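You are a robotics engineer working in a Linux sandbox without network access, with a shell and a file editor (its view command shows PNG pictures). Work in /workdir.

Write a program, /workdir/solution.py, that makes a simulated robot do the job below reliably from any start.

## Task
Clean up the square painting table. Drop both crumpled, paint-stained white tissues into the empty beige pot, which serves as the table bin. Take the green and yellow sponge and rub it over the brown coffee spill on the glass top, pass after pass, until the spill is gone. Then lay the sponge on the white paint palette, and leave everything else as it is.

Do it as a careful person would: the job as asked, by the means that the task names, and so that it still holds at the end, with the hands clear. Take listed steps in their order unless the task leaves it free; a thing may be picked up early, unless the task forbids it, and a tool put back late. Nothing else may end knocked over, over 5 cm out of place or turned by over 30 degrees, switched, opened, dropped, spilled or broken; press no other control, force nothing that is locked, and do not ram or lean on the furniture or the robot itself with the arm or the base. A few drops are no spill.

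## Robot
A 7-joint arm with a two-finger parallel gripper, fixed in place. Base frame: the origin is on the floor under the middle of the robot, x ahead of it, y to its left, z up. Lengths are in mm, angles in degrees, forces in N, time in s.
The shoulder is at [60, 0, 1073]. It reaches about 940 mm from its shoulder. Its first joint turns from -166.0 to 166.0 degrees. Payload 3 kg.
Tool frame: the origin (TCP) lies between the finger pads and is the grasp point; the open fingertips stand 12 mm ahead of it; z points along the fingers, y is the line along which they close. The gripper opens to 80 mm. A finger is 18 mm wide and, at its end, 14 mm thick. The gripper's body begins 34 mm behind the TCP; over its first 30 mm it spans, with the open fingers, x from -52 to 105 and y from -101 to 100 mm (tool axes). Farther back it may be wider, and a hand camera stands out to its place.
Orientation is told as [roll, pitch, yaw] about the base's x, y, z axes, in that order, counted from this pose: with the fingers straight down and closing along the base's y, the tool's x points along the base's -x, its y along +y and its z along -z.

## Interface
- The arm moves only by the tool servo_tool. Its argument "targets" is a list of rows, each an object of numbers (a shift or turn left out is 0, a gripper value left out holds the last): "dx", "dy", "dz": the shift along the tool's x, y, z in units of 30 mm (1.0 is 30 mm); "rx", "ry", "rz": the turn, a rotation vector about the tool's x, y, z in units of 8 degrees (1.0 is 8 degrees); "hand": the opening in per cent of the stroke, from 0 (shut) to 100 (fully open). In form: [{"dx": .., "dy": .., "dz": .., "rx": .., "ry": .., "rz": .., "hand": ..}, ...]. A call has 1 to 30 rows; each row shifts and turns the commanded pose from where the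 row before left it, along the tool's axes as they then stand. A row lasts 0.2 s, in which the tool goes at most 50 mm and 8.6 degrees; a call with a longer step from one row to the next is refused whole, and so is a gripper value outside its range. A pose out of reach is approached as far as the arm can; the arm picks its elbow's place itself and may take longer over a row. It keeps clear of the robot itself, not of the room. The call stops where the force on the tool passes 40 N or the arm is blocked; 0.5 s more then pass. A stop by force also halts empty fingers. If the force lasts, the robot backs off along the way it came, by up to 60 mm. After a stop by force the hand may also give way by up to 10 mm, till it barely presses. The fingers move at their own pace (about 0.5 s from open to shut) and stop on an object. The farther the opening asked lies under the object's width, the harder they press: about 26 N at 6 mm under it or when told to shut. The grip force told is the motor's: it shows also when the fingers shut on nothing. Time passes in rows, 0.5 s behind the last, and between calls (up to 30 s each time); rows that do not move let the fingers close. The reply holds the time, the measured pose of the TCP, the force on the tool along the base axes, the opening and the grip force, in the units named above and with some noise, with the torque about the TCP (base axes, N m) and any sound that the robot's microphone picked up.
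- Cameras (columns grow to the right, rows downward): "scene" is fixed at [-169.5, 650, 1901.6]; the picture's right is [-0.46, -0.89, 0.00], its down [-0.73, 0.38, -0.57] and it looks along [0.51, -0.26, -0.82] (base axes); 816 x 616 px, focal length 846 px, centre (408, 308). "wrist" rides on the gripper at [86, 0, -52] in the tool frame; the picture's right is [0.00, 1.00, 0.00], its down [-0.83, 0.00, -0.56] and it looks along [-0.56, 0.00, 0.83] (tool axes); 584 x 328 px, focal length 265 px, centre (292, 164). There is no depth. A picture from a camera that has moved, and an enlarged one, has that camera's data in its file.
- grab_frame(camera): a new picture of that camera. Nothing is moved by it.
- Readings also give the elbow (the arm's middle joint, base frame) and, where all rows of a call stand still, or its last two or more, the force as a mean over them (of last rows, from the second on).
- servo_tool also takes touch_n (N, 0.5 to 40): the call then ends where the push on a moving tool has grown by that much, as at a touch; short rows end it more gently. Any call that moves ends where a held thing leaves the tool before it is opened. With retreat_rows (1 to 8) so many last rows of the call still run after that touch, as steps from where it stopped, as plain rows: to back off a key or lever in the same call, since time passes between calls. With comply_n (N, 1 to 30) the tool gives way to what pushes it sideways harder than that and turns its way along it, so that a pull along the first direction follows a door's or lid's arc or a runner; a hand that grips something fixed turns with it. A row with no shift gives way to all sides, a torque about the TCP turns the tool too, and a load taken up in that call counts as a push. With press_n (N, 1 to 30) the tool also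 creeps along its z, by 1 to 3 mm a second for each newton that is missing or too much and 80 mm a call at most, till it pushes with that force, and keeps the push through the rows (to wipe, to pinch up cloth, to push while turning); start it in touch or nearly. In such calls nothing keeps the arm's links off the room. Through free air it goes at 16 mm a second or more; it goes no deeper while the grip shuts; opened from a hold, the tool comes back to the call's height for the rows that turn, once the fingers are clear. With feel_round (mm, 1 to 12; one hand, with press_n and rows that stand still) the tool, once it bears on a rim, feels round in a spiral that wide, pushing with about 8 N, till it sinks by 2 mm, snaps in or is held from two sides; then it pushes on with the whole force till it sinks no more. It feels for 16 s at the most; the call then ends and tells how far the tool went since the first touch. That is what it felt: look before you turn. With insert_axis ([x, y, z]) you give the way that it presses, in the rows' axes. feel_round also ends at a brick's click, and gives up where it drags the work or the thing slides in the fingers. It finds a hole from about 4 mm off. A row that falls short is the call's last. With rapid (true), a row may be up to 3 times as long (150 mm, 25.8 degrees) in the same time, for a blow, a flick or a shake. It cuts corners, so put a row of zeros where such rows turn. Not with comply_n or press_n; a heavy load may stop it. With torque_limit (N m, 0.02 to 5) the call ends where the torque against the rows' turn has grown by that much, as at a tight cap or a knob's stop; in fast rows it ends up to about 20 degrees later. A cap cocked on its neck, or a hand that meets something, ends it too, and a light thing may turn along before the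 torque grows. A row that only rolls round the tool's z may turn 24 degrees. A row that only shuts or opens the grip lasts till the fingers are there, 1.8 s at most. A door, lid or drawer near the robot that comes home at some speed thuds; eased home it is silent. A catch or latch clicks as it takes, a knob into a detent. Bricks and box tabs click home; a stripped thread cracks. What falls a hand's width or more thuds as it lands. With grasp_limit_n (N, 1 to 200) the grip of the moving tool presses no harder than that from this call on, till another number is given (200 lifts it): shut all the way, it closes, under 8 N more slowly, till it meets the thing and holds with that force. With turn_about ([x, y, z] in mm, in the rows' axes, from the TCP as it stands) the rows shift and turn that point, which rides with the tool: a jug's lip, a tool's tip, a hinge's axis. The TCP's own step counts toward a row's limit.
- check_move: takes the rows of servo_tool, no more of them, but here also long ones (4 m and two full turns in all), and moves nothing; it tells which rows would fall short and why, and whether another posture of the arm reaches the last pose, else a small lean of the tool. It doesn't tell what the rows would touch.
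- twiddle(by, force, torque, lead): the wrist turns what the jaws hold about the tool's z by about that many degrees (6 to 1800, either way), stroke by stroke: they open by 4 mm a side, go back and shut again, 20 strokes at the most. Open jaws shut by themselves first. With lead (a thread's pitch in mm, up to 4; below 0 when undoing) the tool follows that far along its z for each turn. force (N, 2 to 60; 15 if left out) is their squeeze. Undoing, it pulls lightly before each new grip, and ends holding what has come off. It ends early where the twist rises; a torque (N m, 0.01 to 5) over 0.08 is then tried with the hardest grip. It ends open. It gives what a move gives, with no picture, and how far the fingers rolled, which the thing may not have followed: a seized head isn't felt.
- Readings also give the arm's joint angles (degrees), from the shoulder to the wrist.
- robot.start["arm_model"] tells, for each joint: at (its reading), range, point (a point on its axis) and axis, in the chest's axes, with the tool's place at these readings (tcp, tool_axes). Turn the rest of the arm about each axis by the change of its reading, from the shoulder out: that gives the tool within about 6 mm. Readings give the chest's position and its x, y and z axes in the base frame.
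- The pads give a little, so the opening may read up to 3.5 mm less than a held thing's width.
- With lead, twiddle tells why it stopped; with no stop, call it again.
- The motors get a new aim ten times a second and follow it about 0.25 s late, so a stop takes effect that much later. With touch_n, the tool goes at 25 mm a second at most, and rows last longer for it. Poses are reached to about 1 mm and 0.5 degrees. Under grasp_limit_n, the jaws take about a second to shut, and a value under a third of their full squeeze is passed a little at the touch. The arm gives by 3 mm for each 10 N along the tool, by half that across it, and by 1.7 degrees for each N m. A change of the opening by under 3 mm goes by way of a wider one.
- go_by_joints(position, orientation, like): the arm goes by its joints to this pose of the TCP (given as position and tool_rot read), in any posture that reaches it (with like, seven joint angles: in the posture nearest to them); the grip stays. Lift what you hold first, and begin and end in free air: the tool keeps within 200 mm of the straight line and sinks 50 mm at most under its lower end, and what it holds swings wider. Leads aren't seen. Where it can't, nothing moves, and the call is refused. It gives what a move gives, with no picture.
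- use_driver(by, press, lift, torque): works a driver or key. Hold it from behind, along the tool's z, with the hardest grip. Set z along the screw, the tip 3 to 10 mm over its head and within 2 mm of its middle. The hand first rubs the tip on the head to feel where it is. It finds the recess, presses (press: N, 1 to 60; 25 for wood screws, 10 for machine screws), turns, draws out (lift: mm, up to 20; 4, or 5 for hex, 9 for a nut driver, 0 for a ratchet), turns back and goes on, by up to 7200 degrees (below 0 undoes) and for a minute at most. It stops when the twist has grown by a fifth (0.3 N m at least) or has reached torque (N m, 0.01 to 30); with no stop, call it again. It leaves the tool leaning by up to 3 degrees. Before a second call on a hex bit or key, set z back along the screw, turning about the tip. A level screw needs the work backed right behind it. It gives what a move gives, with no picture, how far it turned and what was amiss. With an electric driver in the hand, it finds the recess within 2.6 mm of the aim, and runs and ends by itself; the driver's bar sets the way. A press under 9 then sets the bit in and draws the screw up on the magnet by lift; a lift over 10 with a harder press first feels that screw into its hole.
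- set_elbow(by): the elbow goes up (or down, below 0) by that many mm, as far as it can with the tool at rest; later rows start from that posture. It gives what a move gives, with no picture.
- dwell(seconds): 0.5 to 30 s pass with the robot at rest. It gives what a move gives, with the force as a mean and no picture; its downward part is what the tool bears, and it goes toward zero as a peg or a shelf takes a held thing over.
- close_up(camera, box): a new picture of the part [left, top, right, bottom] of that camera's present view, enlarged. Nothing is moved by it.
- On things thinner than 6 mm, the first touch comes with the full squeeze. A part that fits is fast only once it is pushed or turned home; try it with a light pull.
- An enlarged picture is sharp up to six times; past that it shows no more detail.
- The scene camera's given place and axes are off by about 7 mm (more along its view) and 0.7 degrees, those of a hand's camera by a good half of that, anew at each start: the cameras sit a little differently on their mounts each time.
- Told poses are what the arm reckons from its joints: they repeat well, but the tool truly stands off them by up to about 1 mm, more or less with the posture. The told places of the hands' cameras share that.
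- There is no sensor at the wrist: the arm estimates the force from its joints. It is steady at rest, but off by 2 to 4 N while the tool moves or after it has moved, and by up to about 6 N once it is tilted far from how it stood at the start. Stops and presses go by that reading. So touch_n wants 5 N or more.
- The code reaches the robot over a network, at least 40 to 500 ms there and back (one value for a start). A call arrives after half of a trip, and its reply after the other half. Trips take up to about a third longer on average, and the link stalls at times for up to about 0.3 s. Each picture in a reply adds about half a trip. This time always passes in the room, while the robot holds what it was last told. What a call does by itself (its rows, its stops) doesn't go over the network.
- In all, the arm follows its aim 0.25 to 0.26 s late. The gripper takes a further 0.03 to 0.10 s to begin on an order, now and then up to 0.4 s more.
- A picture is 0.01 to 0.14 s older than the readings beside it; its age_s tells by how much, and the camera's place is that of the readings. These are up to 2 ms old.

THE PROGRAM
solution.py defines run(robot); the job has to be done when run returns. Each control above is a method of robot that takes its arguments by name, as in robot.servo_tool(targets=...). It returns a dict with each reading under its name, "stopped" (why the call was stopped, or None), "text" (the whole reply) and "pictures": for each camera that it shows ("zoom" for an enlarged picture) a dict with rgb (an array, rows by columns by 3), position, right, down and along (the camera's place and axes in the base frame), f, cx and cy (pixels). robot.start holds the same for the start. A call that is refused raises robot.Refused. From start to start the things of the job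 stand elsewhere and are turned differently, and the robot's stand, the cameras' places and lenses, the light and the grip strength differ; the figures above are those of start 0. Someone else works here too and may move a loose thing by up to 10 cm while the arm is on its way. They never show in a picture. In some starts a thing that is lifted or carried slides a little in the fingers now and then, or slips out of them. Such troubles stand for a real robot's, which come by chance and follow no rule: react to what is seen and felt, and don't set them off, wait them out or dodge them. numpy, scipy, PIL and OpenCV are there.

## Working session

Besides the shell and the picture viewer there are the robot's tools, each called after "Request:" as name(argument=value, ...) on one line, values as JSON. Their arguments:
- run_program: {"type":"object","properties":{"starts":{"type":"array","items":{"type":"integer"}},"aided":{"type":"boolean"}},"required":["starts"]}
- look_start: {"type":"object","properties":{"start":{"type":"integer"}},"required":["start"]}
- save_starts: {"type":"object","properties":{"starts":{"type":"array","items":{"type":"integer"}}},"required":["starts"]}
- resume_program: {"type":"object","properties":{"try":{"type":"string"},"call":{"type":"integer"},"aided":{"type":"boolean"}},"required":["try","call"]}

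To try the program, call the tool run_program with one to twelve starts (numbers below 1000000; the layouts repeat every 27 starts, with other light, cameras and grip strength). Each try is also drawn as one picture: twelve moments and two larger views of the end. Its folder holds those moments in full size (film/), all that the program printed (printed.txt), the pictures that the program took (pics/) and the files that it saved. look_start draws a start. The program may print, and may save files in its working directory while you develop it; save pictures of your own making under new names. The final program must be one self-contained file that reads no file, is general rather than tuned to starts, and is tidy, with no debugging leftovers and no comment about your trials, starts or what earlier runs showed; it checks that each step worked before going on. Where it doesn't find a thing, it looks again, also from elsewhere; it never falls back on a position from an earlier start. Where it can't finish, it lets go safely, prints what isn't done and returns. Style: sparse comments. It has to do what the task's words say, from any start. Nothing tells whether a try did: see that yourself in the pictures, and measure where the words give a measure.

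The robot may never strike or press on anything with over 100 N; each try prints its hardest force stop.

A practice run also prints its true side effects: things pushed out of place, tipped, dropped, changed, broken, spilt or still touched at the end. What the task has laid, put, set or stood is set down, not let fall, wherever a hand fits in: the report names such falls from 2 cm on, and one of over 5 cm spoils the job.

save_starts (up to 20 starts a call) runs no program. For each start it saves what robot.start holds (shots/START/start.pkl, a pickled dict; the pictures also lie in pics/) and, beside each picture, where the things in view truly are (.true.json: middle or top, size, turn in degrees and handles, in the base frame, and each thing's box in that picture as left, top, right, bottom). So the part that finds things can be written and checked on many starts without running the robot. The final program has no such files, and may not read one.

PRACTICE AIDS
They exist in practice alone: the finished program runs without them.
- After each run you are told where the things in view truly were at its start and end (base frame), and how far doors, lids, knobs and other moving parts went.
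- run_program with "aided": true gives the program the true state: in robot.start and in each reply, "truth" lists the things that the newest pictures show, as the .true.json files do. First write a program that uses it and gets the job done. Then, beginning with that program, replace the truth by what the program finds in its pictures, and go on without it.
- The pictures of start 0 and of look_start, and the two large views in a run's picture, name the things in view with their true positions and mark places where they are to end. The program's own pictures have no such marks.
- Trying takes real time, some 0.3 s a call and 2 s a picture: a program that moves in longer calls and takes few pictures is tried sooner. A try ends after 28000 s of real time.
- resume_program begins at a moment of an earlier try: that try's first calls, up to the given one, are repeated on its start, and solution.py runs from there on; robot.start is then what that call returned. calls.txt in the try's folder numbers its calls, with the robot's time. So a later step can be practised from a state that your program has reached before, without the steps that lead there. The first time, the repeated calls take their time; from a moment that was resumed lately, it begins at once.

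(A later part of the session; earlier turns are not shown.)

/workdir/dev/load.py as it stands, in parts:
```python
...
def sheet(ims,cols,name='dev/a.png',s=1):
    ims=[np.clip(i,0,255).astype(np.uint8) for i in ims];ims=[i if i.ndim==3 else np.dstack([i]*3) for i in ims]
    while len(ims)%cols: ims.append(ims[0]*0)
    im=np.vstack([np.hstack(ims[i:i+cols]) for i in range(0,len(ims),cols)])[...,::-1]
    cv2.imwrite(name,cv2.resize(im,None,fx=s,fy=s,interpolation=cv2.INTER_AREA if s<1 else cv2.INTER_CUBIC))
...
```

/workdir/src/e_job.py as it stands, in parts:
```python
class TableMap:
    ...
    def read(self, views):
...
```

```bash
cd /workdir && cat src/d_plan.py
```

```text
def hull_points(near, far, spacing=8.0):
    """Points on the faces of a block, given by the four corners of each end."""
    corners = np.array([near, far], float)[:, [[0, 1], [3, 2]]]
    counts = [int(length(np.diff(corners, axis=i)).max() / spacing) + 2 for i in range(3)]
    cells = np.stack(np.meshgrid(*[np.linspace(0, 1, n) for n in counts]), -1).reshape(-1, 3)
    cells = cells[(np.abs(cells - 0.5) == 0.5).any(1)]
    weights = np.stack([1 - cells, cells], -1)
    return np.einsum("ni,nj,nk,ijkc->nc", weights[:, 0], weights[:, 1], weights[:, 2], corners)


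def face(x0, x1, y0, y1, z):
    return [(x0, y0, z), (x1, y0, z), (x1, y1, z), (x0, y1, z)]


def extruded(section, half_width):
    return hull_points(*[[(x, y, z) for x, z in section] for y in (-half_width, half_width)])


HAND = np.vstack([
    hull_points(face(-19.5, 19.5, -101, 101, -34), face(-29, 29, -100, 100, -108)),
    hull_points(face(-52, -30, -15, 15, -45), face(-52, -30, -15, 15, -81)),
    hull_points(face(-38, 38, -88, -25, -108), face(-38, 38, -88, -25, -146), 12),
    hull_points(face(-8, 8, 44, 100, -108), face(-8, 8, 44, 100, -124), 16),
    extruded([(109, -69), (89, -82), (76, -62.5), (96, -49.5)], 12),
    extruded([(85, -78), (30, -100), (27, -89), (81, -68)], 5),
    *[circle(np.zeros(2), 45 if z > -160 else 52, z)[::4] for z in range(-108, -210, -10)],
])
HAND_ROUGH = HAND[np.unique((HAND // 19).astype(int), axis=0, return_index=True)[1]]
FINGER = np.vstack([hull_points(face(-9, 9, 0, 14.5, 12), face(-9, 9, 0, 14.5, -5), 10),
                    hull_points(face(-10, 10, 5, 20, -15), face(-10.5, 10.5, 10, 26, -27), 16)])
HELD_TISSUE = 22 * np.r_[np.eye(3), -np.eye(3)] + [0, 0, 8]
HELD_SPONGE = hull_points(*[face(-46, 46, -31, 31, SPONGE_HOLD - z) for z in (0, SPONGE_SIZE[2])], 20)


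def finger_points(gap):
    gap = np.asarray(gap, float)[..., None, None]
    one = FINGER + gap * np.array([0, 0.5, 0])
    return np.concatenate([one, one * [1, -1, 1]], -2)


def in_room(points, poses):
    frames = np.swapaxes(axes(poses), -1, -2)
    return points.astype(np.float32) @ frames.astype(np.float32) + np.float32(poses[..., None, :3])


def corner_distance(sideways, upward):
    outside = np.sqrt(np.maximum(sideways, 0)**2 + np.maximum(upward, 0)**2)
    return outside + np.minimum(np.maximum(sideways, upward), 0)


class Obstacles:
    """What stands on the table: upright cylinders, and patches of the grid with a height each."""

    def __init__(self, table, vessels, grid, patches):
        self.table, self.vessels, self.grid = table, vessels, grid
        self.patches = []
        for mask, top in patches:
            if mask.any():
                away = ndimage.distance_transform_edt(~mask) - ndimage.distance_transform_edt(mask)
                self.patches.append((np.float32(away * grid.step).ravel(), float(top)))

    def with_vessel(self, vessel):
        more = copy(self)
        more.vessels = [*self.vessels, vessel]
        return more

    def distance(self, points):
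        """The least distance of each set of points from the things."""
        x, y, z = (np.ascontiguousarray(points[..., i], np.float32) for i in range(3))
        least = np.full(x.shape[:-1], 100.0)
        for vessel in self.vessels:
            cx, cy, radius, top = map(float, (*vessel.centre, vessel.radius, vessel.top))
            sideways = np.sqrt((x - cx)**2 + (y - cy)**2) - radius
            least = np.minimum(least, corner_distance(sideways, z - top).min(-1))
        column, row = (np.clip((c - float(o)) / self.grid.step + 0.5, 0, self.grid.size - 1).astype(np.int32)
                       for c, o in zip((x, y), self.grid.origin))
        cells = row * self.grid.size + column
        for away, top in self.patches:
            least = np.minimum(least, corner_distance(away[cells], z - top).min(-1))
        return least

    def clearance(self, poses, gap, shape=HAND):
        """The room round the hand, wrist and forearm; the fingers may come down to the table."""
        body = in_room(shape, poses)
        wrist, elbow = wrist_and_elbow(poses[..., :3], axes(poses))
        links = np.stack([wrist + part * (elbow - wrist) for part in (0, 0.15, 0.3)], -2)
        room = [self.distance(body), body[..., 2].min(-1) - self.table + 2,
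                3 * (self.distance(links) - 72), links[..., 2].min(-1) - self.table - 110]
        if gap is not None:
            room.append(self.distance(in_room(finger_points(gap), poses)) + 1.5)
        return np.min(room, 0)


def crowding(room):
    return 40 * np.exp(-np.maximum(room, 0) / 4.5) + 9 * np.maximum(-room, 0) + 0.1 * np.maximum(30 - room, 0)


def awkwardness(poses):
    """A cost for leaning the hand and for poses near the limits of the arm."""
    tilt = length(poses[..., 3:5])
    spin = poses[..., 5] - azimuth(poses)
    return (0.03 * tilt + 5 * np.maximum(tilt - 40, 0) + 0.1 * overreach(poses)
            + 5 * overreach(poses, 715) + 2 * np.maximum(np.abs(spin - 45) - 145, 0))


def evolve(cost, low, high, rounds=45):
    """Minimise cost(candidates, hand shape) within bounds, from many random starts."""
    random = np.random.default_rng(0)
    low, high = np.array(low, float), np.array(high, float)
    pool = random.uniform(low, high, (100 * rounds, len(low)))
    costs = cost(pool, HAND_ROUGH)
    for keep, shape, reach in ((rounds, HAND_ROUGH, (0.12, 0.02)), (rounds // 7, HAND, (0.04, 0.004))):
        pool = pool[np.argsort(costs)[:keep]]
        for scale in np.geomspace(*reach, rounds):
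            steps = random.normal(0, scale, (12, *pool.shape)) * np.minimum(high - low, 120)
            steps[0] = 0
            trials = np.clip(pool + steps, low, high)
            costs = cost(trials.reshape(-1, len(low)), shape).reshape(12, -1)
            pool, costs = trials[costs.argmin(0), np.arange(keep)], costs.min(0)
    return pool[[costs.argmin()]], costs.min()


@dataclass
class Plan:
    pose: np.ndarray
    gap: float
    room: float
    cost: float


def plan_pinch(tissue, obstacles, rounds=45):
    """A grasp of the tissue, searched over the hand's attitude and the tissue's place in it."""
    def build(q):
        poses = np.c_[np.zeros((len(q), 3)), q[:, :3]]
        frames = axes(poses)
        poses[:, :3] = tissue.centre - np.einsum("nij,nj->ni", frames, q[:, 3:])
        closing = frames[:, :, 1]
        width = 2 * length(closing @ tissue.spread())
        return poses, closing, width + 10 + 2 * np.abs(q[:, 4]) + 20 * np.abs(closing[:, 2])

    def cost(q, shape):
        poses, closing, gap = build(q)
        tips = in_room(finger_points(gap), poses)[..., 2].min(-1) - (tissue.centre[2] - tissue.half[2])
        lengthwise = np.abs(closing[:, :2] @ unit(tissue.angle))
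        loose = (0.06 * q[:, 3]**2 + 0.01 * q[:, 4]**2 + 0.12 * np.maximum(q[:, 5] - 4, 0)**2
                 + np.maximum(length(q[:, [3, 5]]) - 12, 0)**2 + 2 * lengthwise + 20 * closing[:, 2]**2)
        return (crowding(obstacles.clearance(poses, gap, shape)) + awkwardness(poses) + loose
                + 10 * np.maximum(2 - tips, 0) + 10 * np.maximum(gap - STROKE, 0))

    ahead = azimuth(tissue.centre)
    best, least = evolve(cost, [-40, -40, ahead - 100, -13, -11, 0], [40, 40, ahead + 190, 13, 11, 15], rounds)
    poses, _, gap = build(best)
    room = obstacles.clearance(poses, gap)[0]
    gaps = np.minimum(gap[0] + np.array([14, 10, 6, 3, 0]), STROKE)
    gap = next(g for g in gaps if obstacles.clearance(poses, g)[0] > min(room, 10) - 0.5)
    return Plan(poses[0], gap, room, least)


def plan_drop(pot, held_at, gap, yaw, obstacles):
    """A pose that holds the tissue in the pot's mouth, with the fingertips just over the rim."""
    def build(q):
        poses = np.c_[np.zeros((len(q), 3)), q]
        poses[:, :2] = pot.centre - (axes(poses) @ held_at)[:, :2]
        poses[:, 2] = pot.top + 4 - in_room(finger_points(gap), poses)[..., 2].min(-1)
        return poses

    def cost(q, shape):
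        poses = build(q)
        return (crowding(obstacles.clearance(poses, None, shape)) + awkwardness(poses)
                + 60 * axes(poses)[:, 2, 1]**2 + 0.005 * np.abs(q[:, 2] - yaw))

    ahead = azimuth(pot.centre)
    best, least = evolve(cost, [-40, -40, ahead - 100], [40, 40, ahead + 190], 28)
    poses = build(best)
    return Plan(poses[0], gap, obstacles.clearance(poses, None)[0], least)


def plan_rim_grip(pot, shift, obstacles):
    """A pinch of the pot's wall from which the pot can be carried by shift without turning."""
    def build(q):
        outward = unit(q[:, 0] + 90) * np.sign(q[:, 2:])
        place = pot.centre + (pot.radius - 2) * outward
        return np.c_[place, np.full(len(q), pot.top - 6), q[:, 1:2] * unit(q[:, 0]), q[:, 0]]

    def stages(poses):
        return np.array([poses + part * np.r_[shift, 0, 0, 0, 0] for part in (0, 0.33, 0.67, 1)])

    def cost(q, shape):
        poses = stages(build(q))
        room = np.min([obstacles.clearance(stage, RIM_GAP, shape) for stage in poses], 0)
        return crowding(room) + awkwardness(poses[0]) + awkwardness(poses[-1])

    ahead = azimuth(pot.centre)
    best, least = evolve(cost, [ahead - 100, -30, -20], [ahead + 190, 30, 20], 14)
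    poses = stages(build(best))[:, 0]
    return Plan(poses[0], RIM_GAP, obstacles.clearance(poses, RIM_GAP).min(), least)


def plan_parking(pot, tissue, bare, obstacles):
    """A place on bare glass where the pot leaves room to pinch the tissue, and its cost; or None."""
    grid = obstacles.grid
    free = ndimage.distance_transform_edt(bare | (length(grid.places() - pot.centre) < pot.radius + 20))
    options = []
    for place in pot.centre + np.vstack([far * unit(np.arange(0, 360, 15)) for far in range(25, 130, 15)]):
        way = np.linspace(pot.centre, place, 6)[1:]
        berth = obstacles.distance(np.array([circle(p, pot.radius, obstacles.table + 5) for p in way]))
        apart = length(way - tissue.centre[:2])
        floor = grid.step * ndimage.map_coordinates(free, grid.cell(way).T[::-1], order=1)
        if (berth.min() > 4 and floor.min() > pot.radius - 8 and floor[-1] > pot.radius - 3
                and apart.min() > min(pot.radius + 30, length(pot.centre - tissue.centre[:2]) - 2)):
            options.append((crowding(berth[-1]) - 0.2 * apart[-1] + 0.05 * length(place - pot.centre)
                            + 0.1 * max(length(place - SHOULDER[:2]) - 840, 0), place))
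    places = []
    for _, place in sorted(options, key=lambda option: option[0]):
        if len(places) < 5 and all(length(place - other) > 24 for other in places):
            places.append(place)

    def cost(place):
        pinch = plan_pinch(tissue, obstacles.with_vessel(replace(pot, centre=place)), 28)
        grip = plan_rim_grip(pot, place - pot.centre, obstacles)
        if DEBUG: print('  parking', place - pot.centre, round(pinch.cost, 1), round(grip.cost, 1))
        return pinch.cost + 0.5 * grip.cost + 0.02 * length(place - pot.centre)

    return min(((place, cost(place)) for place in places), key=lambda pair: pair[1], default=None)


def plan_upright(place, yaws, liked_yaw, obstacles):
    """The best of some turns of the open, upright hand at one place."""
    poses = np.array([[*place, 0, 0, yaw] for yaw in yaws], float)
    room = obstacles.clearance(poses, STROKE)
    costs = crowding(room) + awkwardness(poses) + 0.01 * np.abs(poses[:, 5] - liked_yaw)
    best = costs.argmin()
    return Plan(poses[best], STROKE, room[best], costs[best])


def strokes(stain, yaw, table):
    """Passes to and fro, lane by lane, that carry the sponge over and past all the stain's points."""
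    frame = np.array([unit(yaw), unit(yaw + 90)])
    low, high = (stain @ frame.T).min(0), (stain @ frame.T).max(0)
    reach = np.maximum((high - low - SPONGE_SIZE[:2]) / 2 + [9, 12], [4, 14])
    lanes = np.linspace(-1, 1, 3 + int(reach[0] / 30))
    ends = np.array([(lane, side) for lane in 2 * [*lanes, *lanes[::-1]] for side in (-1, 1, -1)])
    return np.array([[*p, table + SPONGE_HOLD, 0, 0, yaw] for p in ((low + high) / 2 + reach * ends) @ frame])


def viewing_poses(stain, yaw, table):
    """Low poses from which the camera sees past the held sponge, strip by strip, all of the stain."""
    middle = (stain.min(0) + stain.max(0)) / 2
    reach = max(np.abs((stain - middle) @ unit(yaw)).max() - 6, 0)
    offsets = 56 + np.linspace(-reach, reach, 2 + int(reach / 13))
    return np.array([[*(middle + o * unit(yaw)), table + SPONGE_HOLD + SPONGE_LIFT, 0, 0, yaw] for o in offsets])


def plan_wiping_yaw(spill, bare, obstacles):
    """The turn of the hand at which the sponge keeps to bare glass and the hand has most room."""
    def cost(yaw):
        passes = strokes(spill, yaw, obstacles.table)
        poses = np.r_[passes, viewing_poses(spill, yaw, obstacles.table)]
        swept = cv2.convexHull(np.ascontiguousarray(in_room(HELD_SPONGE, passes).reshape(-1, 3)[:, :2]))
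        stray = (obstacles.grid.filled(swept[:, 0]) & ~bare).sum() * obstacles.grid.step**2
        room = np.minimum(obstacles.clearance(poses, SPONGE_SIZE[1]),
                          2 * obstacles.distance(in_room(HELD_SPONGE, poses)) + 6)
        return 0.01 * stray + crowding(room.min()) + awkwardness(poses).max()

    return min(azimuth(spill.mean(0)) + np.arange(-96, 188, 4), key=cost)


def way_in(plan, obstacles, rise=75.0):
    """The pose above a grasp from which the hand comes down with most room."""
    across = unit(heading(axes(plan.pose)[:, 1]) + 90)
    starts = [shifted(plan.pose, [*(slant * rise * across), rise]) for slant in np.linspace(-0.6, 0.6, 13)]

    def cost(start):
        poses = subdivide([start, plan.pose], 5, 5)
        return (crowding(obstacles.clearance(poses, plan.gap)).mean() + overreach(poses, 715).max()
                + 0.005 * length(start[:2] - plan.pose[:2]))

    return min(starts, key=cost)


def route(start, goal, gap, obstacles, load=None):
    """A path up, across and down. A load, given by its points in the hand, is kept from over glasses."""
    across = unit(heading(goal - start) + 90)
    glasses = [v for v in obstacles.vessels if not v.is_pot]
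    paths = []
    for level in np.arange(max(start[2], goal[2]), max(start[2], goal[2], obstacles.table + 300) + 1, 30):
        up, over = at_height(start, level), at_height(goal, level)
        for swing in (0,) if load is None else range(-160, 161, 40):
            bends = [shifted(up + part * (over - up), swing * across) for part in (0.2, 0.8)]
            paths.append([start, up, *bends, over, goal])

    def cost(path):
        poses = subdivide(path, 12, 5)
        room = obstacles.clearance(poses, gap, HAND_ROUGH) - 3
        total = 0.5 * len(poses) + 20 * overreach(poses, 715).sum()
        if load is not None:
            room = np.minimum(room, 2 * obstacles.distance(in_room(load, poses)))
            total += sum(np.maximum(v.radius + 45 - length(poses[:, :2] - v.centre), 0).sum() for v in glasses) / 3
        return total + 3 * crowding(room).sum()

    return min(paths, key=cost)[1:]
```

```bash
cd /workdir && cat src/e_job.py; cat dev/wrap.py dev/load.py
```

```text
class TableMap:
    """What stands and lies on the table, as a set of views shows it."""

    def __init__(self, grid, table, views=()):
        self.grid, self.table = grid, table
        self.vessels, self.tissues = [], []
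        self.pot = self.sponge = self.palette = self.spill = None
        self.clutter = self.bare = np.zeros((grid.size, grid.size), bool)
        if views:
            self.read(views)

    def read(self, views):
        grid, table = self.grid, self.table
        self.vessels = find_vessels(views, grid, table)
        self.pot = next((v for v in self.vessels if v.is_pot), None)
        for vessel in self.vessels:
            body = np.r_[circle(vessel.centre, min(vessel.radius + 1, 42), min(vessel.top, table + 150)),
                         circle(vessel.centre, min(vessel.radius - 1, 39), table)]
            for view in views:
                view.hide(body)
        self.sponge = find_sponge(views, grid, table)
        if self.sponge:
            for view in views:
                view.hide(replace(self.sponge, half=self.sponge.half + [2, 2, 0]).corners())
        heights = height_map(views, grid, table)
        picture = mosaic(views, grid, table - 3)
        cane = find_cane(picture, grid, heights)
        if not cane.any():
            return
        raised = cv2.morphologyEx(np.uint8((heights >= 4) & (heights < 40)), cv2.MORPH_OPEN, disc(2)) > 0
        glass = coffee_coloured(picture, grid, cane, 5) & ~raised
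        level = glass | ((paleness(picture) > 0.5) & (heights <= 10))
        self.palette = find_palette(views, grid, table, heights)
        self.tissues = find_tissues(views, grid, table, heights, level, self.palette)
        self.spill = find_spill(picture, grid, heights, cane)

        lumps = np.zeros(cane.shape, np.uint8)
        for lump in filter(None, [*self.tissues, self.sponge]):
            lumps |= grid.filled(lump.corners()[:4])
        lumps = cv2.dilate(lumps, disc(10 / grid.step)) > 0
        bare = cv2.morphologyEx(np.uint8(glass | lumps), cv2.MORPH_CLOSE, disc(4.5 / grid.step))
        self.bare = cv2.morphologyEx(bare, cv2.MORPH_OPEN, disc(8 / grid.step)) > 0
        lit = blur(picture[..., 0], 4) > 0.4 * picture[cane][:, 0].mean()
        tall = cv2.morphologyEx(np.uint8((heights > 18) & lit & ~lumps), cv2.MORPH_OPEN, disc(12 / grid.step))
        # Shiny things, such as a bowl, show no height of their own, only that of what is in them.
        self.clutter = (cv2.dilate(tall, disc(30 / grid.step)) > 0) & ~level & ~lumps
        if DEBUG: self.heights, self.picture = heights, picture

    def obstacles(self, *without):
        grid, table = self.grid, self.table
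        tall = self.clutter.copy()
        if self.sponge and self.sponge not in without:
            tall |= grid.filled(self.sponge.corners()[:4])
        patches = [(tall, table + 36)]
        patches += [(oval(grid, t.centre[:2], t.angle, t.half) < -5, t.centre[2] + 6)
                    for t in self.tissues if t not in without]
        if self.palette is not None:
            patches.append((grid.filled(self.palette), table + PALETTE_HEIGHT))
        return Obstacles(table, [v for v in self.vessels if v not in without], grid, patches)

    def palette_middle(self):
        return self.grid.places()[self.grid.filled(self.palette)].mean(0)

    def palette_gone_from(self, view):
        z = self.table + PALETTE_HEIGHT
        expected = self.grid.filled(self.palette) & (view.flatten(view.usable, self.grid, z) > 0)
        if DEBUG: print('  palette', expected.sum(), round(view.flatten(paleness(view.rgb), self.grid, z)[expected].mean(), 2))
        return expected.any() and view.flatten(paleness(view.rgb), self.grid, z)[expected].mean() < 0.6

    def sponge_gone_from(self, view):
        green = view.flatten(greenness(view.rgb), self.grid, self.sponge.corners()[4, 2] - 2) > 0.5
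        expected = self.grid.filled(self.sponge.corners()[:4])
        if DEBUG: print('  sponge shown', round(green[expected].mean(), 2))
        return green[expected].mean() < 0.88


class Job:
    def __init__(self, robot):
        self.robot = robot
        self.arm = Arm(robot)
        self.table = USUAL_TABLE_HEIGHT
        self.middle = self.mount = self.map = None
        self.map_is_fresh = False
        self.spill = self.pot_home = self.doubted = None
        self.load = self.resting_pose = None
        self.binned = 0

    # Moving

    def travel(self, goal):
        path = route(self.arm.pose, goal, self.arm.gap, self.map.obstacles(), self.load)
        arrived = self.arm.move(*path, step=35 if self.load is None else 20, settle=2)
        if DEBUG and (not arrived or np.abs(self.arm.pose - goal).max() > 3): print('TRAVEL', goal.round(), (self.arm.pose - goal).round(1), np.round(self.arm.joints), self.arm.stopped)
        if arrived:
            self.arm.raise_elbow()
        return arrived

    def come_down(self, goal, touch=9):
        """Close in on goal in stages, so that errors are taken out; False if something is in the way."""
        start = self.arm.pose
        for part in (0.6, 1.0):
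            if not self.arm.move(start + part * (goal - start), step=5, settle=1, touch_n=touch):
                break
        if DEBUG: print('  down', (self.arm.pose - goal).round(1), self.arm.force, np.round(self.arm.joints), self.arm.stopped)
        return length(self.arm.pose[:3] - goal[:3]) < 7

    def rise(self, by):
        return self.arm.move(shifted(self.arm.pose, [0, 0, by]), step=10)

    def holding(self):
        """Whether the load is still between the fingers; if not, the hand is made ready again."""
        if self.load is not None and (self.arm.gap < 2 or "left" in str(self.arm.stopped)):
            if DEBUG: print('LOST', self.arm.pose, self.arm.gap, self.arm.stopped)
            self.load = None
            self.rise(30)
            self.arm.set_gap(STROKE)
        return self.load is not None

    def put_down(self):
        """Set whatever is held down where it last rested, and open the hand."""
        if self.holding() and self.travel(shifted(self.resting_pose, [0, 0, SPONGE_LIFT])):
            self.come_down(self.resting_pose, touch=6)
        if self.holding():
            self.arm.set_gap(min(self.arm.gap + 50, STROKE))
            self.load = None
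            self.rise(60)

    # Looking

    def photograph(self):
        picture = self.robot.grab_frame(camera="wrist")["pictures"]["wrist"]
        view = View(picture, self.arm.pose, self.arm.gap)
        LOG.append((self.arm.pose, picture, self.arm.gap))
        if self.mount is not None:
            view.correct(self.mount)
        if self.load is not None:
            view.hide(in_room(1.1 * self.load, self.arm.pose))
        return view

    def find_work_area(self):
        home = self.arm.pose
        self.middle = work_area(View(self.robot.start["pictures"]["scene"]))
        for aside in (-150, 150):
            if self.middle is None:
                self.arm.move(shifted(home, [0, aside, 40]), settle=2)
                self.middle = work_area(View(self.robot.grab_frame(camera="scene")["pictures"]["scene"]))
        if self.middle is None:
            raise Unfinished("the table with the sponge was not found")
        self.map = TableMap(Grid(self.middle + 70 * unit(azimuth(self.middle)), 390, 1.5), self.table)

    def survey(self, offset):
        """Map the table from a raster of views, offset outward and sideways from its middle."""
        ahead = azimuth(self.middle)
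        frame = np.array([unit(ahead), unit(ahead + 90)])
        stations = [(out, side, 170, aim) for out, aim, sides in SURVEY_ROWS for side in sides]
        if self.mount is None:
            stations = [(-120, 0, 0, 60), (0, 150, 85, 0), *stations, (200, 0, 170, 0)]
        views = []
        for out, side, spin, aim in stations:
            eye, target = self.middle + (np.array([[out, side], [aim, 0]]) + offset) @ frame
            pose = camera_pose([*eye, self.table + 355], np.r_[target, self.table], ahead + spin)
            if not self.travel(pose) and not (self.rise(40) and self.travel(pose)):
                raise Unfinished("the arm was blocked on its way over the table")
            views.append(self.photograph())
            self.arm.untwist()
        SURVEYS.append((len(LOG) - len(views), len(LOG), self.middle))
        if self.mount is None:
            self.mount, self.table = calibrate(views)
        self.map = TableMap(self.map.grid, self.table, views)
        self.map_is_fresh = True
        if DEBUG: print('survey', round(self.arm.reply['clock']), [(*v.centre.round(), round(v.radius)) for v in self.map.vessels], self.map.sponge and (self.map.sponge.centre, round(self.map.sponge.angle)), self.map.spill is not None, self.map.palette is not None)
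        if self.map.spill is not None and (self.spill is None or area(self.map.spill) > 1.1 * area(self.spill)):
            self.spill = self.map.spill

    def search(self, found):
        """Look the table over, from other places each time, until found() holds."""
        for offset in ((0, 0), (55, -60), (-55, 50)):
            if self.map_is_fresh and found():
                return True
            self.survey(offset)
        return bool(found())

    def look_down_at(self, place, yaw):
        self.travel(camera_pose([*place[:2], self.table + 340], np.r_[place[:2], self.table], yaw))
        return self.photograph()

    def in_doubt(self, place, view, gone=False):
        """Whether the view calls for a new survey. A place that a new survey bore out is trusted."""
        gone = gone or any(v.gone_from(view) for v in self.map.vessels if v.top - v.ring_z < 5
                           and view.position[2] > v.top + 80 and length(v.centre - place[:2]) < 200)
        if not gone or (self.doubted is not None and length(self.doubted - place[:2]) < 6):
            return False
        if DEBUG: print('DOUBT', place)
        self.doubted, self.map_is_fresh = place[:2], False
        return True

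    # The tissues and the pot

    def move_pot(self, place):
        """Pinch the pot by its rim and carry it, just off the glass, to the place."""
        pot = self.map.pot
        plan = plan_rim_grip(pot, place - pot.centre, self.map.obstacles(pot))
        if DEBUG: print('pot', place - pot.centre, plan)
        if plan.room < 2:
            raise Unfinished("there is no room to take hold of the pot")
        self.map_is_fresh = False
        if not self.travel(shifted(plan.pose, [0, 0, 70])):
            return
        seen = find_pot_again(self.photograph(), pot)
        if seen is not None and length(seen - pot.centre) > 5:
            return
        self.arm.set_gap(plan.gap)
        if self.come_down(plan.pose, touch=7):
            self.arm.set_gap(0, grasp_limit_n=POT_GRIP)
            goal = shifted(plan.pose, place - pot.centre)
            if DEBUG: print('  rim', self.arm.gap)
            if self.arm.move(shifted(plan.pose, [0, 0, 6]), shifted(goal, [0, 0, 6]), step=5):
                if DEBUG: print('  rim', self.arm.gap, self.arm.force); self.photograph()
                self.come_down(goal, touch=7)
            self.arm.set_gap(plan.gap)
        self.rise(60)
        self.arm.set_gap(STROKE)

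    def restore_pot(self):
        for _ in range(4):
            if self.pot_home is None:
                return
            if not self.search(lambda: self.map.pot):
                break
            if length(self.map.pot.centre - self.pot_home) < 12:
                self.pot_home = None
            else:
                self.move_pot(self.pot_home)
        if self.pot_home is not None:
            raise Unfinished("the pot is not back in its place")

    def make_room(self, tissue, plan):
        """Stand the pot aside if it hems the tissue in; True if that was tried."""
        pot = self.map.pot
        if plan.cost < 28 or length(pot.centre - tissue.centre[:2]) > 160:
            return False
        easier = plan_pinch(tissue, self.map.obstacles(tissue, pot))
        if DEBUG: print('easier', easier)
        if easier.cost > plan.cost - 10:
            return False
        parking = plan_parking(pot, tissue, self.map.bare, self.map.obstacles(tissue, pot))
        if parking is None or parking[1] > plan.cost:
            return False
        if self.pot_home is None:
            self.pot_home = pot.centre
        self.move_pot(parking[0])
        return True

    def pick_tissue(self, tissue, plan):
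        above = way_in(plan, self.map.obstacles(tissue))
        if not self.travel(above):
            return False
        view = self.photograph()
        if DEBUG: print('  tissue shown', round(tissue.shown(view, paleness(view.rgb), 0.7), 2))
        if self.in_doubt(tissue.centre, view, tissue.shown(view, paleness(view.rgb), 0.7) < 0.2):
            return False
        self.arm.set_gap(plan.gap)
        self.arm.move(above)
        if self.come_down(plan.pose):
            self.arm.set_gap(0, grasp_limit_n=TISSUE_GRIP)
            self.load, self.resting_pose = HELD_TISSUE, plan.pose
            self.map.tissues.remove(tissue)
        self.arm.move(above, step=8)
        if DEBUG: print('  lifted', self.arm.gap)
        return self.holding()

    def drop_tissue(self, held_at):
        pot = self.map.pot
        for _ in range(4):
            plan = plan_drop(pot, held_at, self.arm.gap + 35, self.arm.pose[5], self.map.obstacles())
            self.travel(shifted(plan.pose, [0, 0, 60]))
            if not self.holding():
                return
            seen = find_pot_again(self.photograph(), pot)
            if seen is None:
                seen = find_pot_again(self.look_down_at(pot.centre, azimuth(pot.centre) + 170), pot)
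                self.travel(shifted(plan.pose, [0, 0, 60]))
            if seen is None:
                break
            if length(seen - pot.centre) > 4:
                pot.centre = seen
            elif self.come_down(plan.pose) and self.holding():
                self.arm.set_gap(plan.gap)
                self.load = None
                self.rise(60)
                self.arm.set_gap(STROKE)
                return
        self.put_down()

    def look_into_pot(self):
        pot = self.map.pot
        view = self.look_down_at(pot.centre, azimuth(pot.centre) + 170)
        return view, pot_contents(view, pot, self.table)

    def bin_easiest(self, tissues):
        plans = [plan_pinch(t, self.map.obstacles(t)) for t in tissues]
        tissue, plan = min(zip(tissues, plans), key=lambda pair: pair[1].cost)
        held_at = axes(plan.pose).T @ (tissue.centre - plan.pose[:3])
        if DEBUG: print('pinch', plan.pose, round(plan.room, 1), round(plan.cost, 1), held_at)
        if self.make_room(tissue, plan):
            return
        if plan.room < -1:
            raise Unfinished("a tissue lies where the hand does not fit")
        self.map_is_fresh = False
        view, before = self.look_into_pot()
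        if self.in_doubt(tissue.centre, view) or not self.pick_tissue(tissue, plan):
            return
        self.drop_tissue(held_at * [1, 0, 1])
        change = self.look_into_pot()[1] - before
        if DEBUG: print('  pot change', round((np.abs(change - np.median(change)) > 0.15).mean(), 2))
        self.binned += (np.abs(change - np.median(change)) > 0.15).mean() > 0.06

    def loose_tissues(self):
        """The tissues still to be binned, and any that missed the pot."""
        return [t for i, t in enumerate(self.map.tissues)
                if i < TISSUE_COUNT - self.binned or length(t.centre[:2] - self.map.pot.centre) < 130]

    def bin_tissues(self):
        for _ in range(14):
            self.search(lambda: self.map.pot and (self.binned >= TISSUE_COUNT or self.map.tissues))
            if not self.map.pot:
                raise Unfinished("the pot was not found")
            if not self.loose_tissues():
                break
            self.bin_easiest(self.loose_tissues())
        else:
            raise Unfinished("a tissue could not be brought to the pot")
        if self.binned < TISSUE_COUNT:
            print(f"Not certain: no tissue is left in sight, but only {self.binned} showed in the pot.")
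        self.restore_pot()

    # The sponge

    def take_sponge(self, liked_yaw):
        for _ in range(6):
            if self.holding():
                return
            if not self.search(lambda: self.map.sponge and self.map.palette is not None):
                raise Unfinished("the sponge or the palette was not found")
            sponge = self.map.sponge
            place = sponge.centre + [0, 0, SPONGE_HOLD - sponge.half[2]]
            plan = plan_upright(place, sponge.angle + 180 * np.arange(-2, 3), liked_yaw, self.map.obstacles(sponge))
            if DEBUG: print('sponge', plan.pose, round(plan.room, 1), round(plan.cost, 1))
            self.map_is_fresh = False
            if not self.travel(shifted(plan.pose, [0, 0, 70])):
                continue
            view = self.photograph()
            if self.in_doubt(place, view, self.map.sponge_gone_from(view)):
                continue
            if self.come_down(plan.pose, touch=7):
                self.arm.set_gap(0, grasp_limit_n=SPONGE_GRIP)
                self.load, self.resting_pose, self.map.sponge = HELD_SPONGE, plan.pose, None
            self.rise(SPONGE_LIFT)
            if DEBUG: print('  lifted', self.arm.gap)
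        if not self.holding():
            raise Unfinished("the sponge could not be picked up")

    def rub(self, yaw):
        """One round of passes over the spill; False if it was cut short."""
        passes = strokes(self.spill, yaw, self.table)
        if not self.travel(shifted(passes[0], [0, 0, SPONGE_LIFT])):
            return False
        self.come_down(passes[0], touch=7)
        if not self.holding():
            return False
        done = self.arm.run_rows([REST] * 8 + rows_along(subdivide(passes, 11, 5)), press_n=WIPE_PUSH)
        if DEBUG: print('  rubbed', self.arm.pose - passes[-1], self.arm.force, self.arm.gap, self.arm.stopped)
        return self.holding() and self.rise(SPONGE_LIFT) and done

    def inspect(self, yaw, region):
        """What is left of the spill; None if the look was cut short."""
        views = []
        for pose in viewing_poses(self.spill, yaw, self.table):
            if not (self.holding() and self.travel(pose)):
                return None
            views.append(self.photograph())
        return find_traces(views, self.map.grid, self.table, region)

    def wipe_spill(self):
        if not self.search(lambda: self.spill is not None):
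            raise Unfinished("the spill was not found")
        grid = self.map.grid
        stained = grid.filled(self.spill)
        bare = self.map.bare | stained
        inland = cv2.erode(np.uint8(bare), disc(20 / grid.step))
        region = stained | (inland & cv2.dilate(np.uint8(stained), disc(40 / grid.step)) > 0)
        yaw = plan_wiping_yaw(self.spill, bare, self.map.obstacles(self.map.sponge))
        if DEBUG: print('wipe', self.spill.mean(0), area(self.spill), round(yaw))
        left = []
        for _ in range(12):
            self.take_sponge(yaw)
            traces = self.inspect(yaw, region) if self.rub(yaw) else None
            if traces is None:
                continue
            if not len(traces):
                return
            if DEBUG: print('TRACES', len(traces), traces.mean(0))
            left.append(len(traces) * grid.step**2)
            if len(left) > 2 and 0.6 * left[-2] < left[-1] < 0.15 * area(self.spill):
                print("Not certain: a faint mark, perhaps a reflection, stays where the spill was.")
                return
            self.spill = cv2.convexHull(np.float32(np.r_[self.spill, traces]))[:, 0].astype(float)
            if len(left) % 2 == 0:
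                self.put_down()
        raise Unfinished("some of the spill is left")

    def lay_sponge(self):
        for _ in range(6):
            self.take_sponge(self.arm.pose[5])
            place = np.r_[self.map.palette_middle(), self.table + PALETTE_HEIGHT + SPONGE_HOLD]
            yaws = azimuth(place) + np.arange(-95, 190, 5)
            plan = plan_upright(place, yaws, self.arm.pose[5], self.map.obstacles())
            if DEBUG: print('lay', plan.pose, round(plan.room, 1), round(plan.cost, 1))
            if self.travel(shifted(plan.pose, [0, 0, SPONGE_LIFT - PALETTE_HEIGHT])) and self.holding():
                view = self.photograph()
                if not self.in_doubt(place, view, self.map.palette_gone_from(view)):
                    self.resting_pose = shifted(plan.pose, [0, 0, -2])
            self.put_down()
            if not self.search(lambda: self.map.sponge and self.map.palette is not None):
                raise Unfinished("the sponge or the palette was not found")
            if depth_in(self.map.palette, self.map.sponge.centre) > 45:
                return
        raise Unfinished("the sponge did not come to lie on the palette")

    def withdraw(self):
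        """Leave nothing in the hand, the pot in its place and the hand well over the table."""
        if self.map is not None:
            self.put_down()
            try:
                self.restore_pot()
            finally:
                self.arm.move(at_height(self.arm.pose, max(self.arm.pose[2], self.table + 250)))


def run(robot):
    job = Job(robot)
    steps = [("finding the table", job.find_work_area),
             ("binning the tissues", job.bin_tissues),
             ("wiping up the spill", job.wipe_spill),
             ("laying the sponge on the palette", job.lay_sponge)]
    try:
        while steps:
            steps[0][1]()
            steps.pop(0)
    except (Unfinished, robot.Refused) as reason:
        print(f"Not done: {', '.join(name for name, _ in steps)} ({reason}).")
    try:
        job.withdraw()
    except (Unfinished, robot.Refused) as reason:
        print(f"Not done: leaving everything in its place ({reason}).")
import pickle, builtins
_dbg=open('dbg.txt','w')
def print(*a):
    builtins.print(len(LOG),*a,file=_dbg,flush=True)
    if str(a[0])[:1].isupper(): builtins.print(*a)
_run=run
def run(robot):
    try: _run(robot)
    finally: pickle.dump((LOG,SURVEYS),open('log.pkl','wb'))
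import glob,pickle,json,time,os,sys
exec(''.join(open(f).read() for f in sorted(glob.glob('/workdir/src/*.py'))))
def sets(pat='runs/*/views.pkl'):
    for f in sorted(glob.glob(pat)):
        if '003_' in f: continue
        d=pickle.load(open(f,'rb'))
        truth={}
        for x in d:
            for t in x[2]: truth[(t['name'],tuple(t['centre']))]=t
        yield f.split('/')[1],[View(x[1],x[0]) for x in d],list(truth.values()),d
def get(truth,n): return [t for t in truth if t['name']==n]
def sheet(ims,cols,name='dev/a.png',s=1):
    ims=[np.clip(i,0,255).astype(np.uint8) for i in ims];ims=[i if i.ndim==3 else np.dstack([i]*3) for i in ims]
    while len(ims)%cols: ims.append(ims[0]*0)
    im=np.vstack([np.hstack(ims[i:i+cols]) for i in range(0,len(ims),cols)])[...,::-1]
    cv2.imwrite(name,cv2.resize(im,None,fx=s,fy=s,interpolation=cv2.INTER_AREA if s<1 else cv2.INTER_CUBIC))
np.set_printoptions(suppress=True,linewidth=200,precision=2)
import warnings; warnings.simplefilter('ignore')
def cal():
    for n,vs,t,tb in pickle.load(open('/workdir/dev/cal.pkl','rb')):
        V=[]
        for d in vs:
            v=View.__new__(View);v.__dict__.update(d);V.append(v)
        yield n,V,t,tb
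def sub(f,a,b):
    f=glob.glob(f'/workdir/src/{f}_*.py')[0]
    s=open(f).read();assert s.count(a)==1,(f,a,s.count(a));open(f,'w').write(s.replace(a,b))
def logged(run):
    LOG,S=pickle.load(open(f'/workdir/runs/{run}/log.pkl','rb'))
    V=[View(l[1],l[0],l[2]) for l in LOG]
    m,z=calibrate(V[:15]);[v.correct(m) for v in V]
    mid=S[0][2]
    return V,LOG,S,Grid(mid+70*unit(azimuth(mid)),390,1.5),z
```

```bash
cd /workdir && ls runs | tail -20; cat runs/010_start41/dbg.txt | cut -c1-220 | head -80; cat dev/t19.py dev/t15.py dev/t16.py
```

```text
005_start14
005_start15
005_start16
005_start19
005_start2
005_start7
005_start9
006_start0
006_start15
007_start0
008_start0
009_start1
009_start9
010_start41
010_start42
010_start43
010_start46
010_start56
010_start61
011_start42
21    cand [581.9 412.8] [120.   24.3  12.7] 0.77 top 22 open 0.88
21    cand [711.2 509.9] [59.5 26.8 10.9] 0.70 top 24 open 0.73
21 survey 53 [(739.0, 427.0, 40), (597.0, 742.0, 54), (639.0, 605.0, 54), (619.0, 473.0, 37)] (array([451.2, 305.6, 766.9]), 21) True True
21 pinch [579.5 409.8 768.5  11.3  27.8  66.9] 14.2 6.4 [-0.7 -1.   6.2]
22   ring [739. 427.] 0.94
23   tissue shown 0.42
23   down [ 0.1  0.7 -0.2  0.1  0.2  0.1] [ 1.  -0.8 -0.8] [ 18.  46.  24. 111.  44.   0. -79.] None
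23   lifted 6.7
24   pot again 0.56 [0. 0.]
24   down [-0.5  0.5  0.4 -0.   0.2 -0. ] [ 0.1 -1.2  0.3] [ 38.  62. -12.  54.  11.  62.   6.] None
25   pot change 0.44
43    cand [710.  508.4] [59.6 24.9 11. ] 0.73 top 24 open 0.84
43    cand [235.5 373.9] [92.7 22.8 12.6] 0.56 top 32 open 0.45
43 survey 177 [(739.0, 427.0, 40), (597.0, 742.0, 54), (619.0, 473.0, 37), (639.0, 604.0, 54)] (array([451. , 305.9, 766.9]), 21) True True
43 pinch [701.1 506.8 772.4   1.7   8.1 156.3] -1.3 66.5 [ 7.7 -3.8  9.3]
43 easier Plan(pose=array([710.4, 505.3, 775.2,   0.2,  13.8, 150. ]), gap=77.1486023051009, room=8.994266510009766, cost=20.383088733118953)
43   parking [ 53.1 -14.2] 38.9 0.7
43   parking [ 21.7 -12.5] 29.8 0.0
43   parking [-21.7 -12.5] 121.5 0.0
43   parking [38.6 10.4] 57.9 0.7
43   parking [12.5 21.7] 118.9 0.1
43 pot [ 21.7 -12.5] Plan(pose=array([729.3, 390.4, 845.1,   0. ,  -0. , 165.4]), gap=26.0, room=47.12664031982422, cost=0.001145468382707854)
44   pot again 0.61 [0. 0.]
44   down [-0.3 -0.1 -0.3 -0.2  0.1 -0.2] [-0.5 -2.4  0. ] [  25.   58.    9.   61.   -8.   61. -132.] None
44   rim 5.1
44   rim 5.1 [ 0.4 -1.  -4.4]
45   down [ 0.   0.  -0.  -0.3  0.1  0.2] [ 0.1 -1.  -4.2] [  24.   63.    9.   53.   -8.   65. -134.] None
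63    cand [710.4 509.2] [59.7 25.9 11. ] 0.75 top 24 open 0.85
63    cand [236.4 375.8] [88.6 21.8 12.5] 0.54 top 34 open 0.42
63 survey 265 [(758.0, 416.0, 40), (597.0, 742.0, 54), (619.0, 472.0, 37), (639.0, 605.0, 54)] (array([451. , 305.8, 766.9]), 21) True True
63 pinch [711.9 507.3 775.4   2.9  11.2 160. ] 5.1 27.9 [-1.8  1.1 12. ]
64   ring [758. 416.] 0.94
65   tissue shown 0.8
65   down [ 0.1 -0.2  0.2  0.1  0.  -0. ] [ 0.4 -1.6 -0.2] [  31.   77.   13.   40.   -6.   54. -124.] None
65   lifted 0.9
65 LOST [719.2 504.5 848.9   2.8  11.1 160.2] 0.9 None
65 TRAVEL [ 322.  442. 1029.   16.   10.  213.] [395.5  61.  -20.6 -12.9   0.8 -53.1] [  32.   65.   13.   28.   -5.   78. -123.] None
66 TRAVEL [ 407.  346. 1033.   13.    9.  213.] [307.7 156.2 -13.1 -10.1   2.7 -53.1] [  32.   64.   13.   27.   -5.   80. -123.] None
67 TRAVEL [ 493.  249. 1037.   10.    7.  213.] [221.  251.8  -8.2  -7.2   4.5 -53.1] [  32.   64.   13.   27.   -5.   80. -123.] None
83    cand [775.1 581.5] [100.7  21.5  12.4] 0.81 top 22 open 0.80
83    cand [314.2 472.5] [79.6 21.6  9.2] 0.53 top 22 open 0.56
83 survey 342 [(758.0, 416.0, 40), (597.0, 742.0, 54), (619.0, 473.0, 37), (639.0, 604.0, 54)] (array([451. , 305.6, 766.9]), 21) True True
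83 pinch [765.8 571.3 773.9  -6.9  37.1 108.2] 4.5 384.0 [  1.2 -11.   13.4]
84   ring [758. 416.] 0.91
84 TRAVEL [761. 586. 849.  -7.  37. 108.] [-18.3 -57.7 155.1   9.9  -8.2  27.8] [  29.   67.   15.   30.    9.   65. -106.] None
85   tissue shown 0.97
85   down [-22.9 -39.7 187.2   8.2  -6.8  22.4] [ 1.7 -2.2 -1.1] [  28.   74.   20.   24.    6.   66. -101.] None
85   lifted 72.4
85 TRAVEL [ 322.  442. 1029.   16.   10.  213.] [418.3  89.4 -35.9 -14.7  20.2 -83.5] [ 26.  69.  25.  30.   2.  64. -99.] None
86 TRAVEL [ 407.  346. 1033.   13.    9.  213.] [331.6 184.4 -20.9 -11.8  22.  -83.4] [ 26.  68.  25.  29.   2.  67. -98.] None
103    cand [775.1 583.4] [98.8 23.2 12.7] 0.79 top 22 open 0.77
103    cand [283. 377.] [67.5 17.2 11.5] 0.61 top 30 open 0.49
103    cand [313.6 472.1] [80.6 22.1  9.9] 0.53 top 22 open 0.62
103 survey 408 [(758.0, 416.0, 40), (619.0, 473.0, 37), (597.0, 742.0, 54), (639.0, 604.0, 54), (757.0, 867.0, 33)] (array([450.9, 305.5, 766.9]), 22) True True
103 pinch [765.7 572.9 774.2  -7.2  37.4 111.4] 4.6 391.9 [  1.9 -11.   13.8]
104   ring [758. 416.] 0.92
104 TRAVEL [763. 580. 849.  -7.  37. 111.] [-17.3 -56.1 154.7  10.1  -8.6  27.4] [  28.   70.   20.   25.    4.   68. -108.] None
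105   tissue shown 0.92
105   down [-21.2 -45.  191.3   8.5  -7.6  23.1] [ 1.7 -1.8 -1.1] [  26.   72.   25.   27.    1.   64. -104.] None
105   lifted 74.5
105 TRAVEL [ 322.  442. 1029.   16.   10.  213.] [420.9  84.6 -33.1 -14.4  19.7 -79.9] [  27.   73.   25.   22.    1.   69. -102.] None
106 TRAVEL [ 407.  346. 1033.   13.    9.  213.] [333.9 180.1 -19.9 -11.5  21.5 -79.9] [  26.   70.   25.   26.    1.   68. -102.] None
107 TRAVEL [ 493.  249. 1037.   10.    7.  213.] [246.5 276.3 -12.5  -8.7  23.4 -79.9] [  26.   67.   26.   29.    1.   68. -102.] None
123    cand [774.8 582.5] [101.6  22.4  12.6] 0.80 top 22 open 0.79
123    cand [313.8 472.6] [81.2 21.5  9.8] 0.52 top 22 open 0.55
123 survey 477 [(758.0, 416.0, 40), (619.0, 473.0, 37), (639.0, 604.0, 54), (597.0, 742.0, 54), (950.0, 460.0, 54)] (array([450.8, 305.6, 766.9]), 21) True True
123 pinch [766.9 570.3 772.2  -6.7  35.9 108.8] 5.3 389.0 [ -1.8 -10.3  13.3]
124   ring [758. 416.] 0.93
124 TRAVEL [762. 585. 847.  -7.  36. 109.] [-18.3 -59.5 157.3  10.2  -8.4  29.1] [  31.   69.   10.   26.   13.   68. -108.] None
125   tissue shown 0.92
125   down [-22.8 -41.1 192.9   8.7  -7.   23.9] [ 1.2 -1.8 -1.3] [  28.   73.   21.   26.    3.   65. -102.] None
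125   lifted 71.4
125 TRAVEL [ 322.  442. 1029.   16.   10.  213.] [420.2  86.8 -44.8 -13.6  18.4 -81.2] [  29.   74.   21.   21.    3.   68. -101.] None
126 TRAVEL [ 407.  346. 1033.   13.    9.  213.] [333.2 181.9 -25.1 -10.8  20.2 -81.2] [  28.   70.   21.   24.    3.   69. -100.] None
127 TRAVEL [ 493.  249. 1037.   10.    7.  213.] [246.4 277.7 -20.   -7.9  22.1 -81.2] [  27.   67.   23.   30.    2.   67. -100.] None
143    cand [774.7 583. ] [100.8  22.5  12.9] 0.83 top 22 open 0.81
143    cand [314.5 474. ] [85.5 20.3  9.5] 0.52 top 22 open 0.54
143 survey 544 [(758.0, 416.0, 40), (619.0, 473.0, 37), (639.0, 604.0, 54), (597.0, 742.0, 54)] (array([450.7, 305.5, 766.9]), 21) True True
143 pinch [766.6 572.2 774.2  -7.   37.1 112.6] 5.3 391.8 [ 1.4 -9.9 14.1]
144   ring [758. 416.] 0.92
exec(open('dev/load.py').read())
M=pickle.load(open('dev/map_010_start41_1.pkl','rb'));t=M.tissues[0]
O=M.obstacles(t,M.pot);p=plan_pinch(t,O);print(p,axes(p.pose).T@(t.centre-p.pose[:3]))
P=p.pose[None];w,e=wrist_and_elbow(P[:,:3],axes(P));print(w,e,length(w-SHOULDER))
for v in O.vessels:
    o=Obstacles(M.table,[v],M.grid,[])
    print(v.centre,v.radius,v.top,o.distance(in_room(HAND,P)),[o.distance((w+k*(e-w))[None]) for k in (0,.15,.3)])
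exec(open('dev/load.py').read())
ims=[]
for a in sys.argv[1:]:
    r,k=a.split(':')
    V,L,S,G,z=logged(r);a,b,_=S[int(k)];print(r,k)
    M=TableMap(G,z,V[a:b]);pickle.dump(M,open(f'dev/map_{r}_{k}.pkl','wb'))
    im=np.ascontiguousarray(M.picture.astype(np.uint8))
    cv2.drawContours(im,cv2.findContours(np.uint8(M.bare),cv2.RETR_LIST,1)[0],-1,(0,255,0));cv2.drawContours(im,outlines(M.clutter),-1,(255,0,0))
    for o in (M.spill,M.palette):
        if o is not None: cv2.polylines(im,[G.cell(o).astype(np.int32)],True,(0,255,255))
    for x in M.tissues: cv2.ellipse(im,(G.cell(x.centre),x.half[:2]*2/G.step,x.angle),(0,0,255))
    ims.append(np.vstack([im[::-1],cv2.applyColorMap((np.clip(np.nan_to_num(M.heights,nan=-8)+8,0,50)*5).astype(np.uint8),cv2.COLORMAP_TURBO)[::-1,:,::-1]]))
sheet(ims,len(ims))
exec(open('dev/load.py').read())
import re
ims=[]
for r in sys.argv[1:]:
    V,L,S,G0,z=logged(r);txt=open(f'runs/{r}/dbg.txt').read()
    c=np.array(re.search(r'wipe \[(.*?)\]',txt)[1].split(),float);n=int(re.search(r'(\d+) TRACES',txt)[1])
    for i in range(n-5,n):
        v=V[i];G=Grid(c,90,1.5);v.hide(in_room(1.1*HELD_SPONGE,L[i][0]))
        reg=(length(G.places()-c)<85)
        T=find_traces([v],G,z,reg);P=mosaic([v],G,z-2);e=evenness(P,G)
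        im=np.dstack([e*255]*3)*P.any(2)[...,None]
        for p in G.cell(T).round().astype(int): im[p[1],p[0],1:]=0
        ims.append(np.hstack([P,im]))
sheet(ims,5,s=1.4)
```

```bash
cd /workdir && sed -n 150,185p runs/010_start41/calls.txt | cut -c1-260; cat dev/run_c.py; nproc
```

```text
150 260.4 s servo_tool
151 260.4 s grab_frame
152 262.6 s servo_tool
153 262.7 s grab_frame
154 264.9 s servo_tool
155 265.0 s grab_frame
156 273.4 s servo_tool
157 273.4 s grab_frame
158 277.2 s servo_tool
159 277.3 s grab_frame
160 278.7 s servo_tool
161 279.4 s servo_tool
162 282.2 s servo_tool
163 284.4 s servo_tool
164 290.5 s servo_tool
165 293.1 s servo_tool
166 294.2 s servo_tool
167 296.0 s servo_tool
168 297.6 s servo_tool
169 297.7 s grab_frame
170 298.5 s servo_tool
171 298.5 s grab_frame
172 299.6 s servo_tool
173 299.6 s grab_frame
174 303.1 s servo_tool
175 303.9 s set_elbow
176 304.0 s grab_frame
177 306.2 s servo_tool
178 307.1 s set_elbow
179 307.1 s grab_frame
180 309.4 s servo_tool
181 310.2 s set_elbow
182 310.3 s grab_frame
183 311.6 s go_by_joints
184 313.8 s servo_tool
185 314.7 s set_elbow
def run(robot):
    job=Job(robot);a=job.arm
    job.find_work_area()
    def show(tag):
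        r=robot.grab_frame(camera='wrist')
        print(tag,round(r.get('clock',a.reply['clock'])),[(t['name'][7:],t['centre']) for t in r['truth'] if 'crayon' in t['name']])
        return any('crayon mag' in t['name'] for t in r['truth'])
    a.move(at_height(a.pose,1200))
    for az in (70,45,20):
        a.move(np.r_[SHOULDER[:2]+700*unit(az),1200,20*unit(az),az],settle=2)
        if show(az): break
    for i in range(5):
        for _ in range(5): a.note(robot.dwell(seconds=30))
        show(i)
    a.move(shifted(a.pose,[*(400*unit(az)),0]),step=20);print({k:v for k,v in a.reply.items() if k not in('text','truth') and not k.startswith('chest')})
2
```

```bash
cd /workdir && cat > dev/t20.py <<'E'
exec(open('dev/load.py').read())
LOG,S=pickle.load(open(f'runs/{sys.argv[1]}/log.pkl','rb'))
sheet([LOG[int(i)][1]['rgb'] for i in sys.argv[2:]],2,s=1.2)
E
python3 dev/t20.py 010_start41 63 64 65 84; cat runs/010_start41/printed.txt | tail -5 | cut -c1-600
```

```text
TRAVEL [764. 579. 849.  -7.  37. 109.] [-16.9 -56.  155.3  10.2  -7.9  27.7] [  29.   70.   16.   24.    8.   68. -107.] None
Not done: binning the tissues, wiping up the spill, laying the sponge on the palette (a tissue could not be brought to the pot).
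TRAVEL [ 322.  442. 1029.   16.   10.  213.] [421.6  84.7 -45.8 -14.6  19.6 -81.9] [  28.   73.   23.   23.    3.   68. -101.] None
TRAVEL [ 407.  346. 1033.   13.    9.  213.] [335.1 181.2 -37.9 -11.7  21.5 -81.9] [  26.   69.   24.   29.    3.   66. -101.] None
TRAVEL [ 493.  249. 1037.   10.    7.  213.] [248.  276.8 -21.   -8.7  23.6 -81.9] [  27.   69.   24.   26.    2.   68. -100.] None
```

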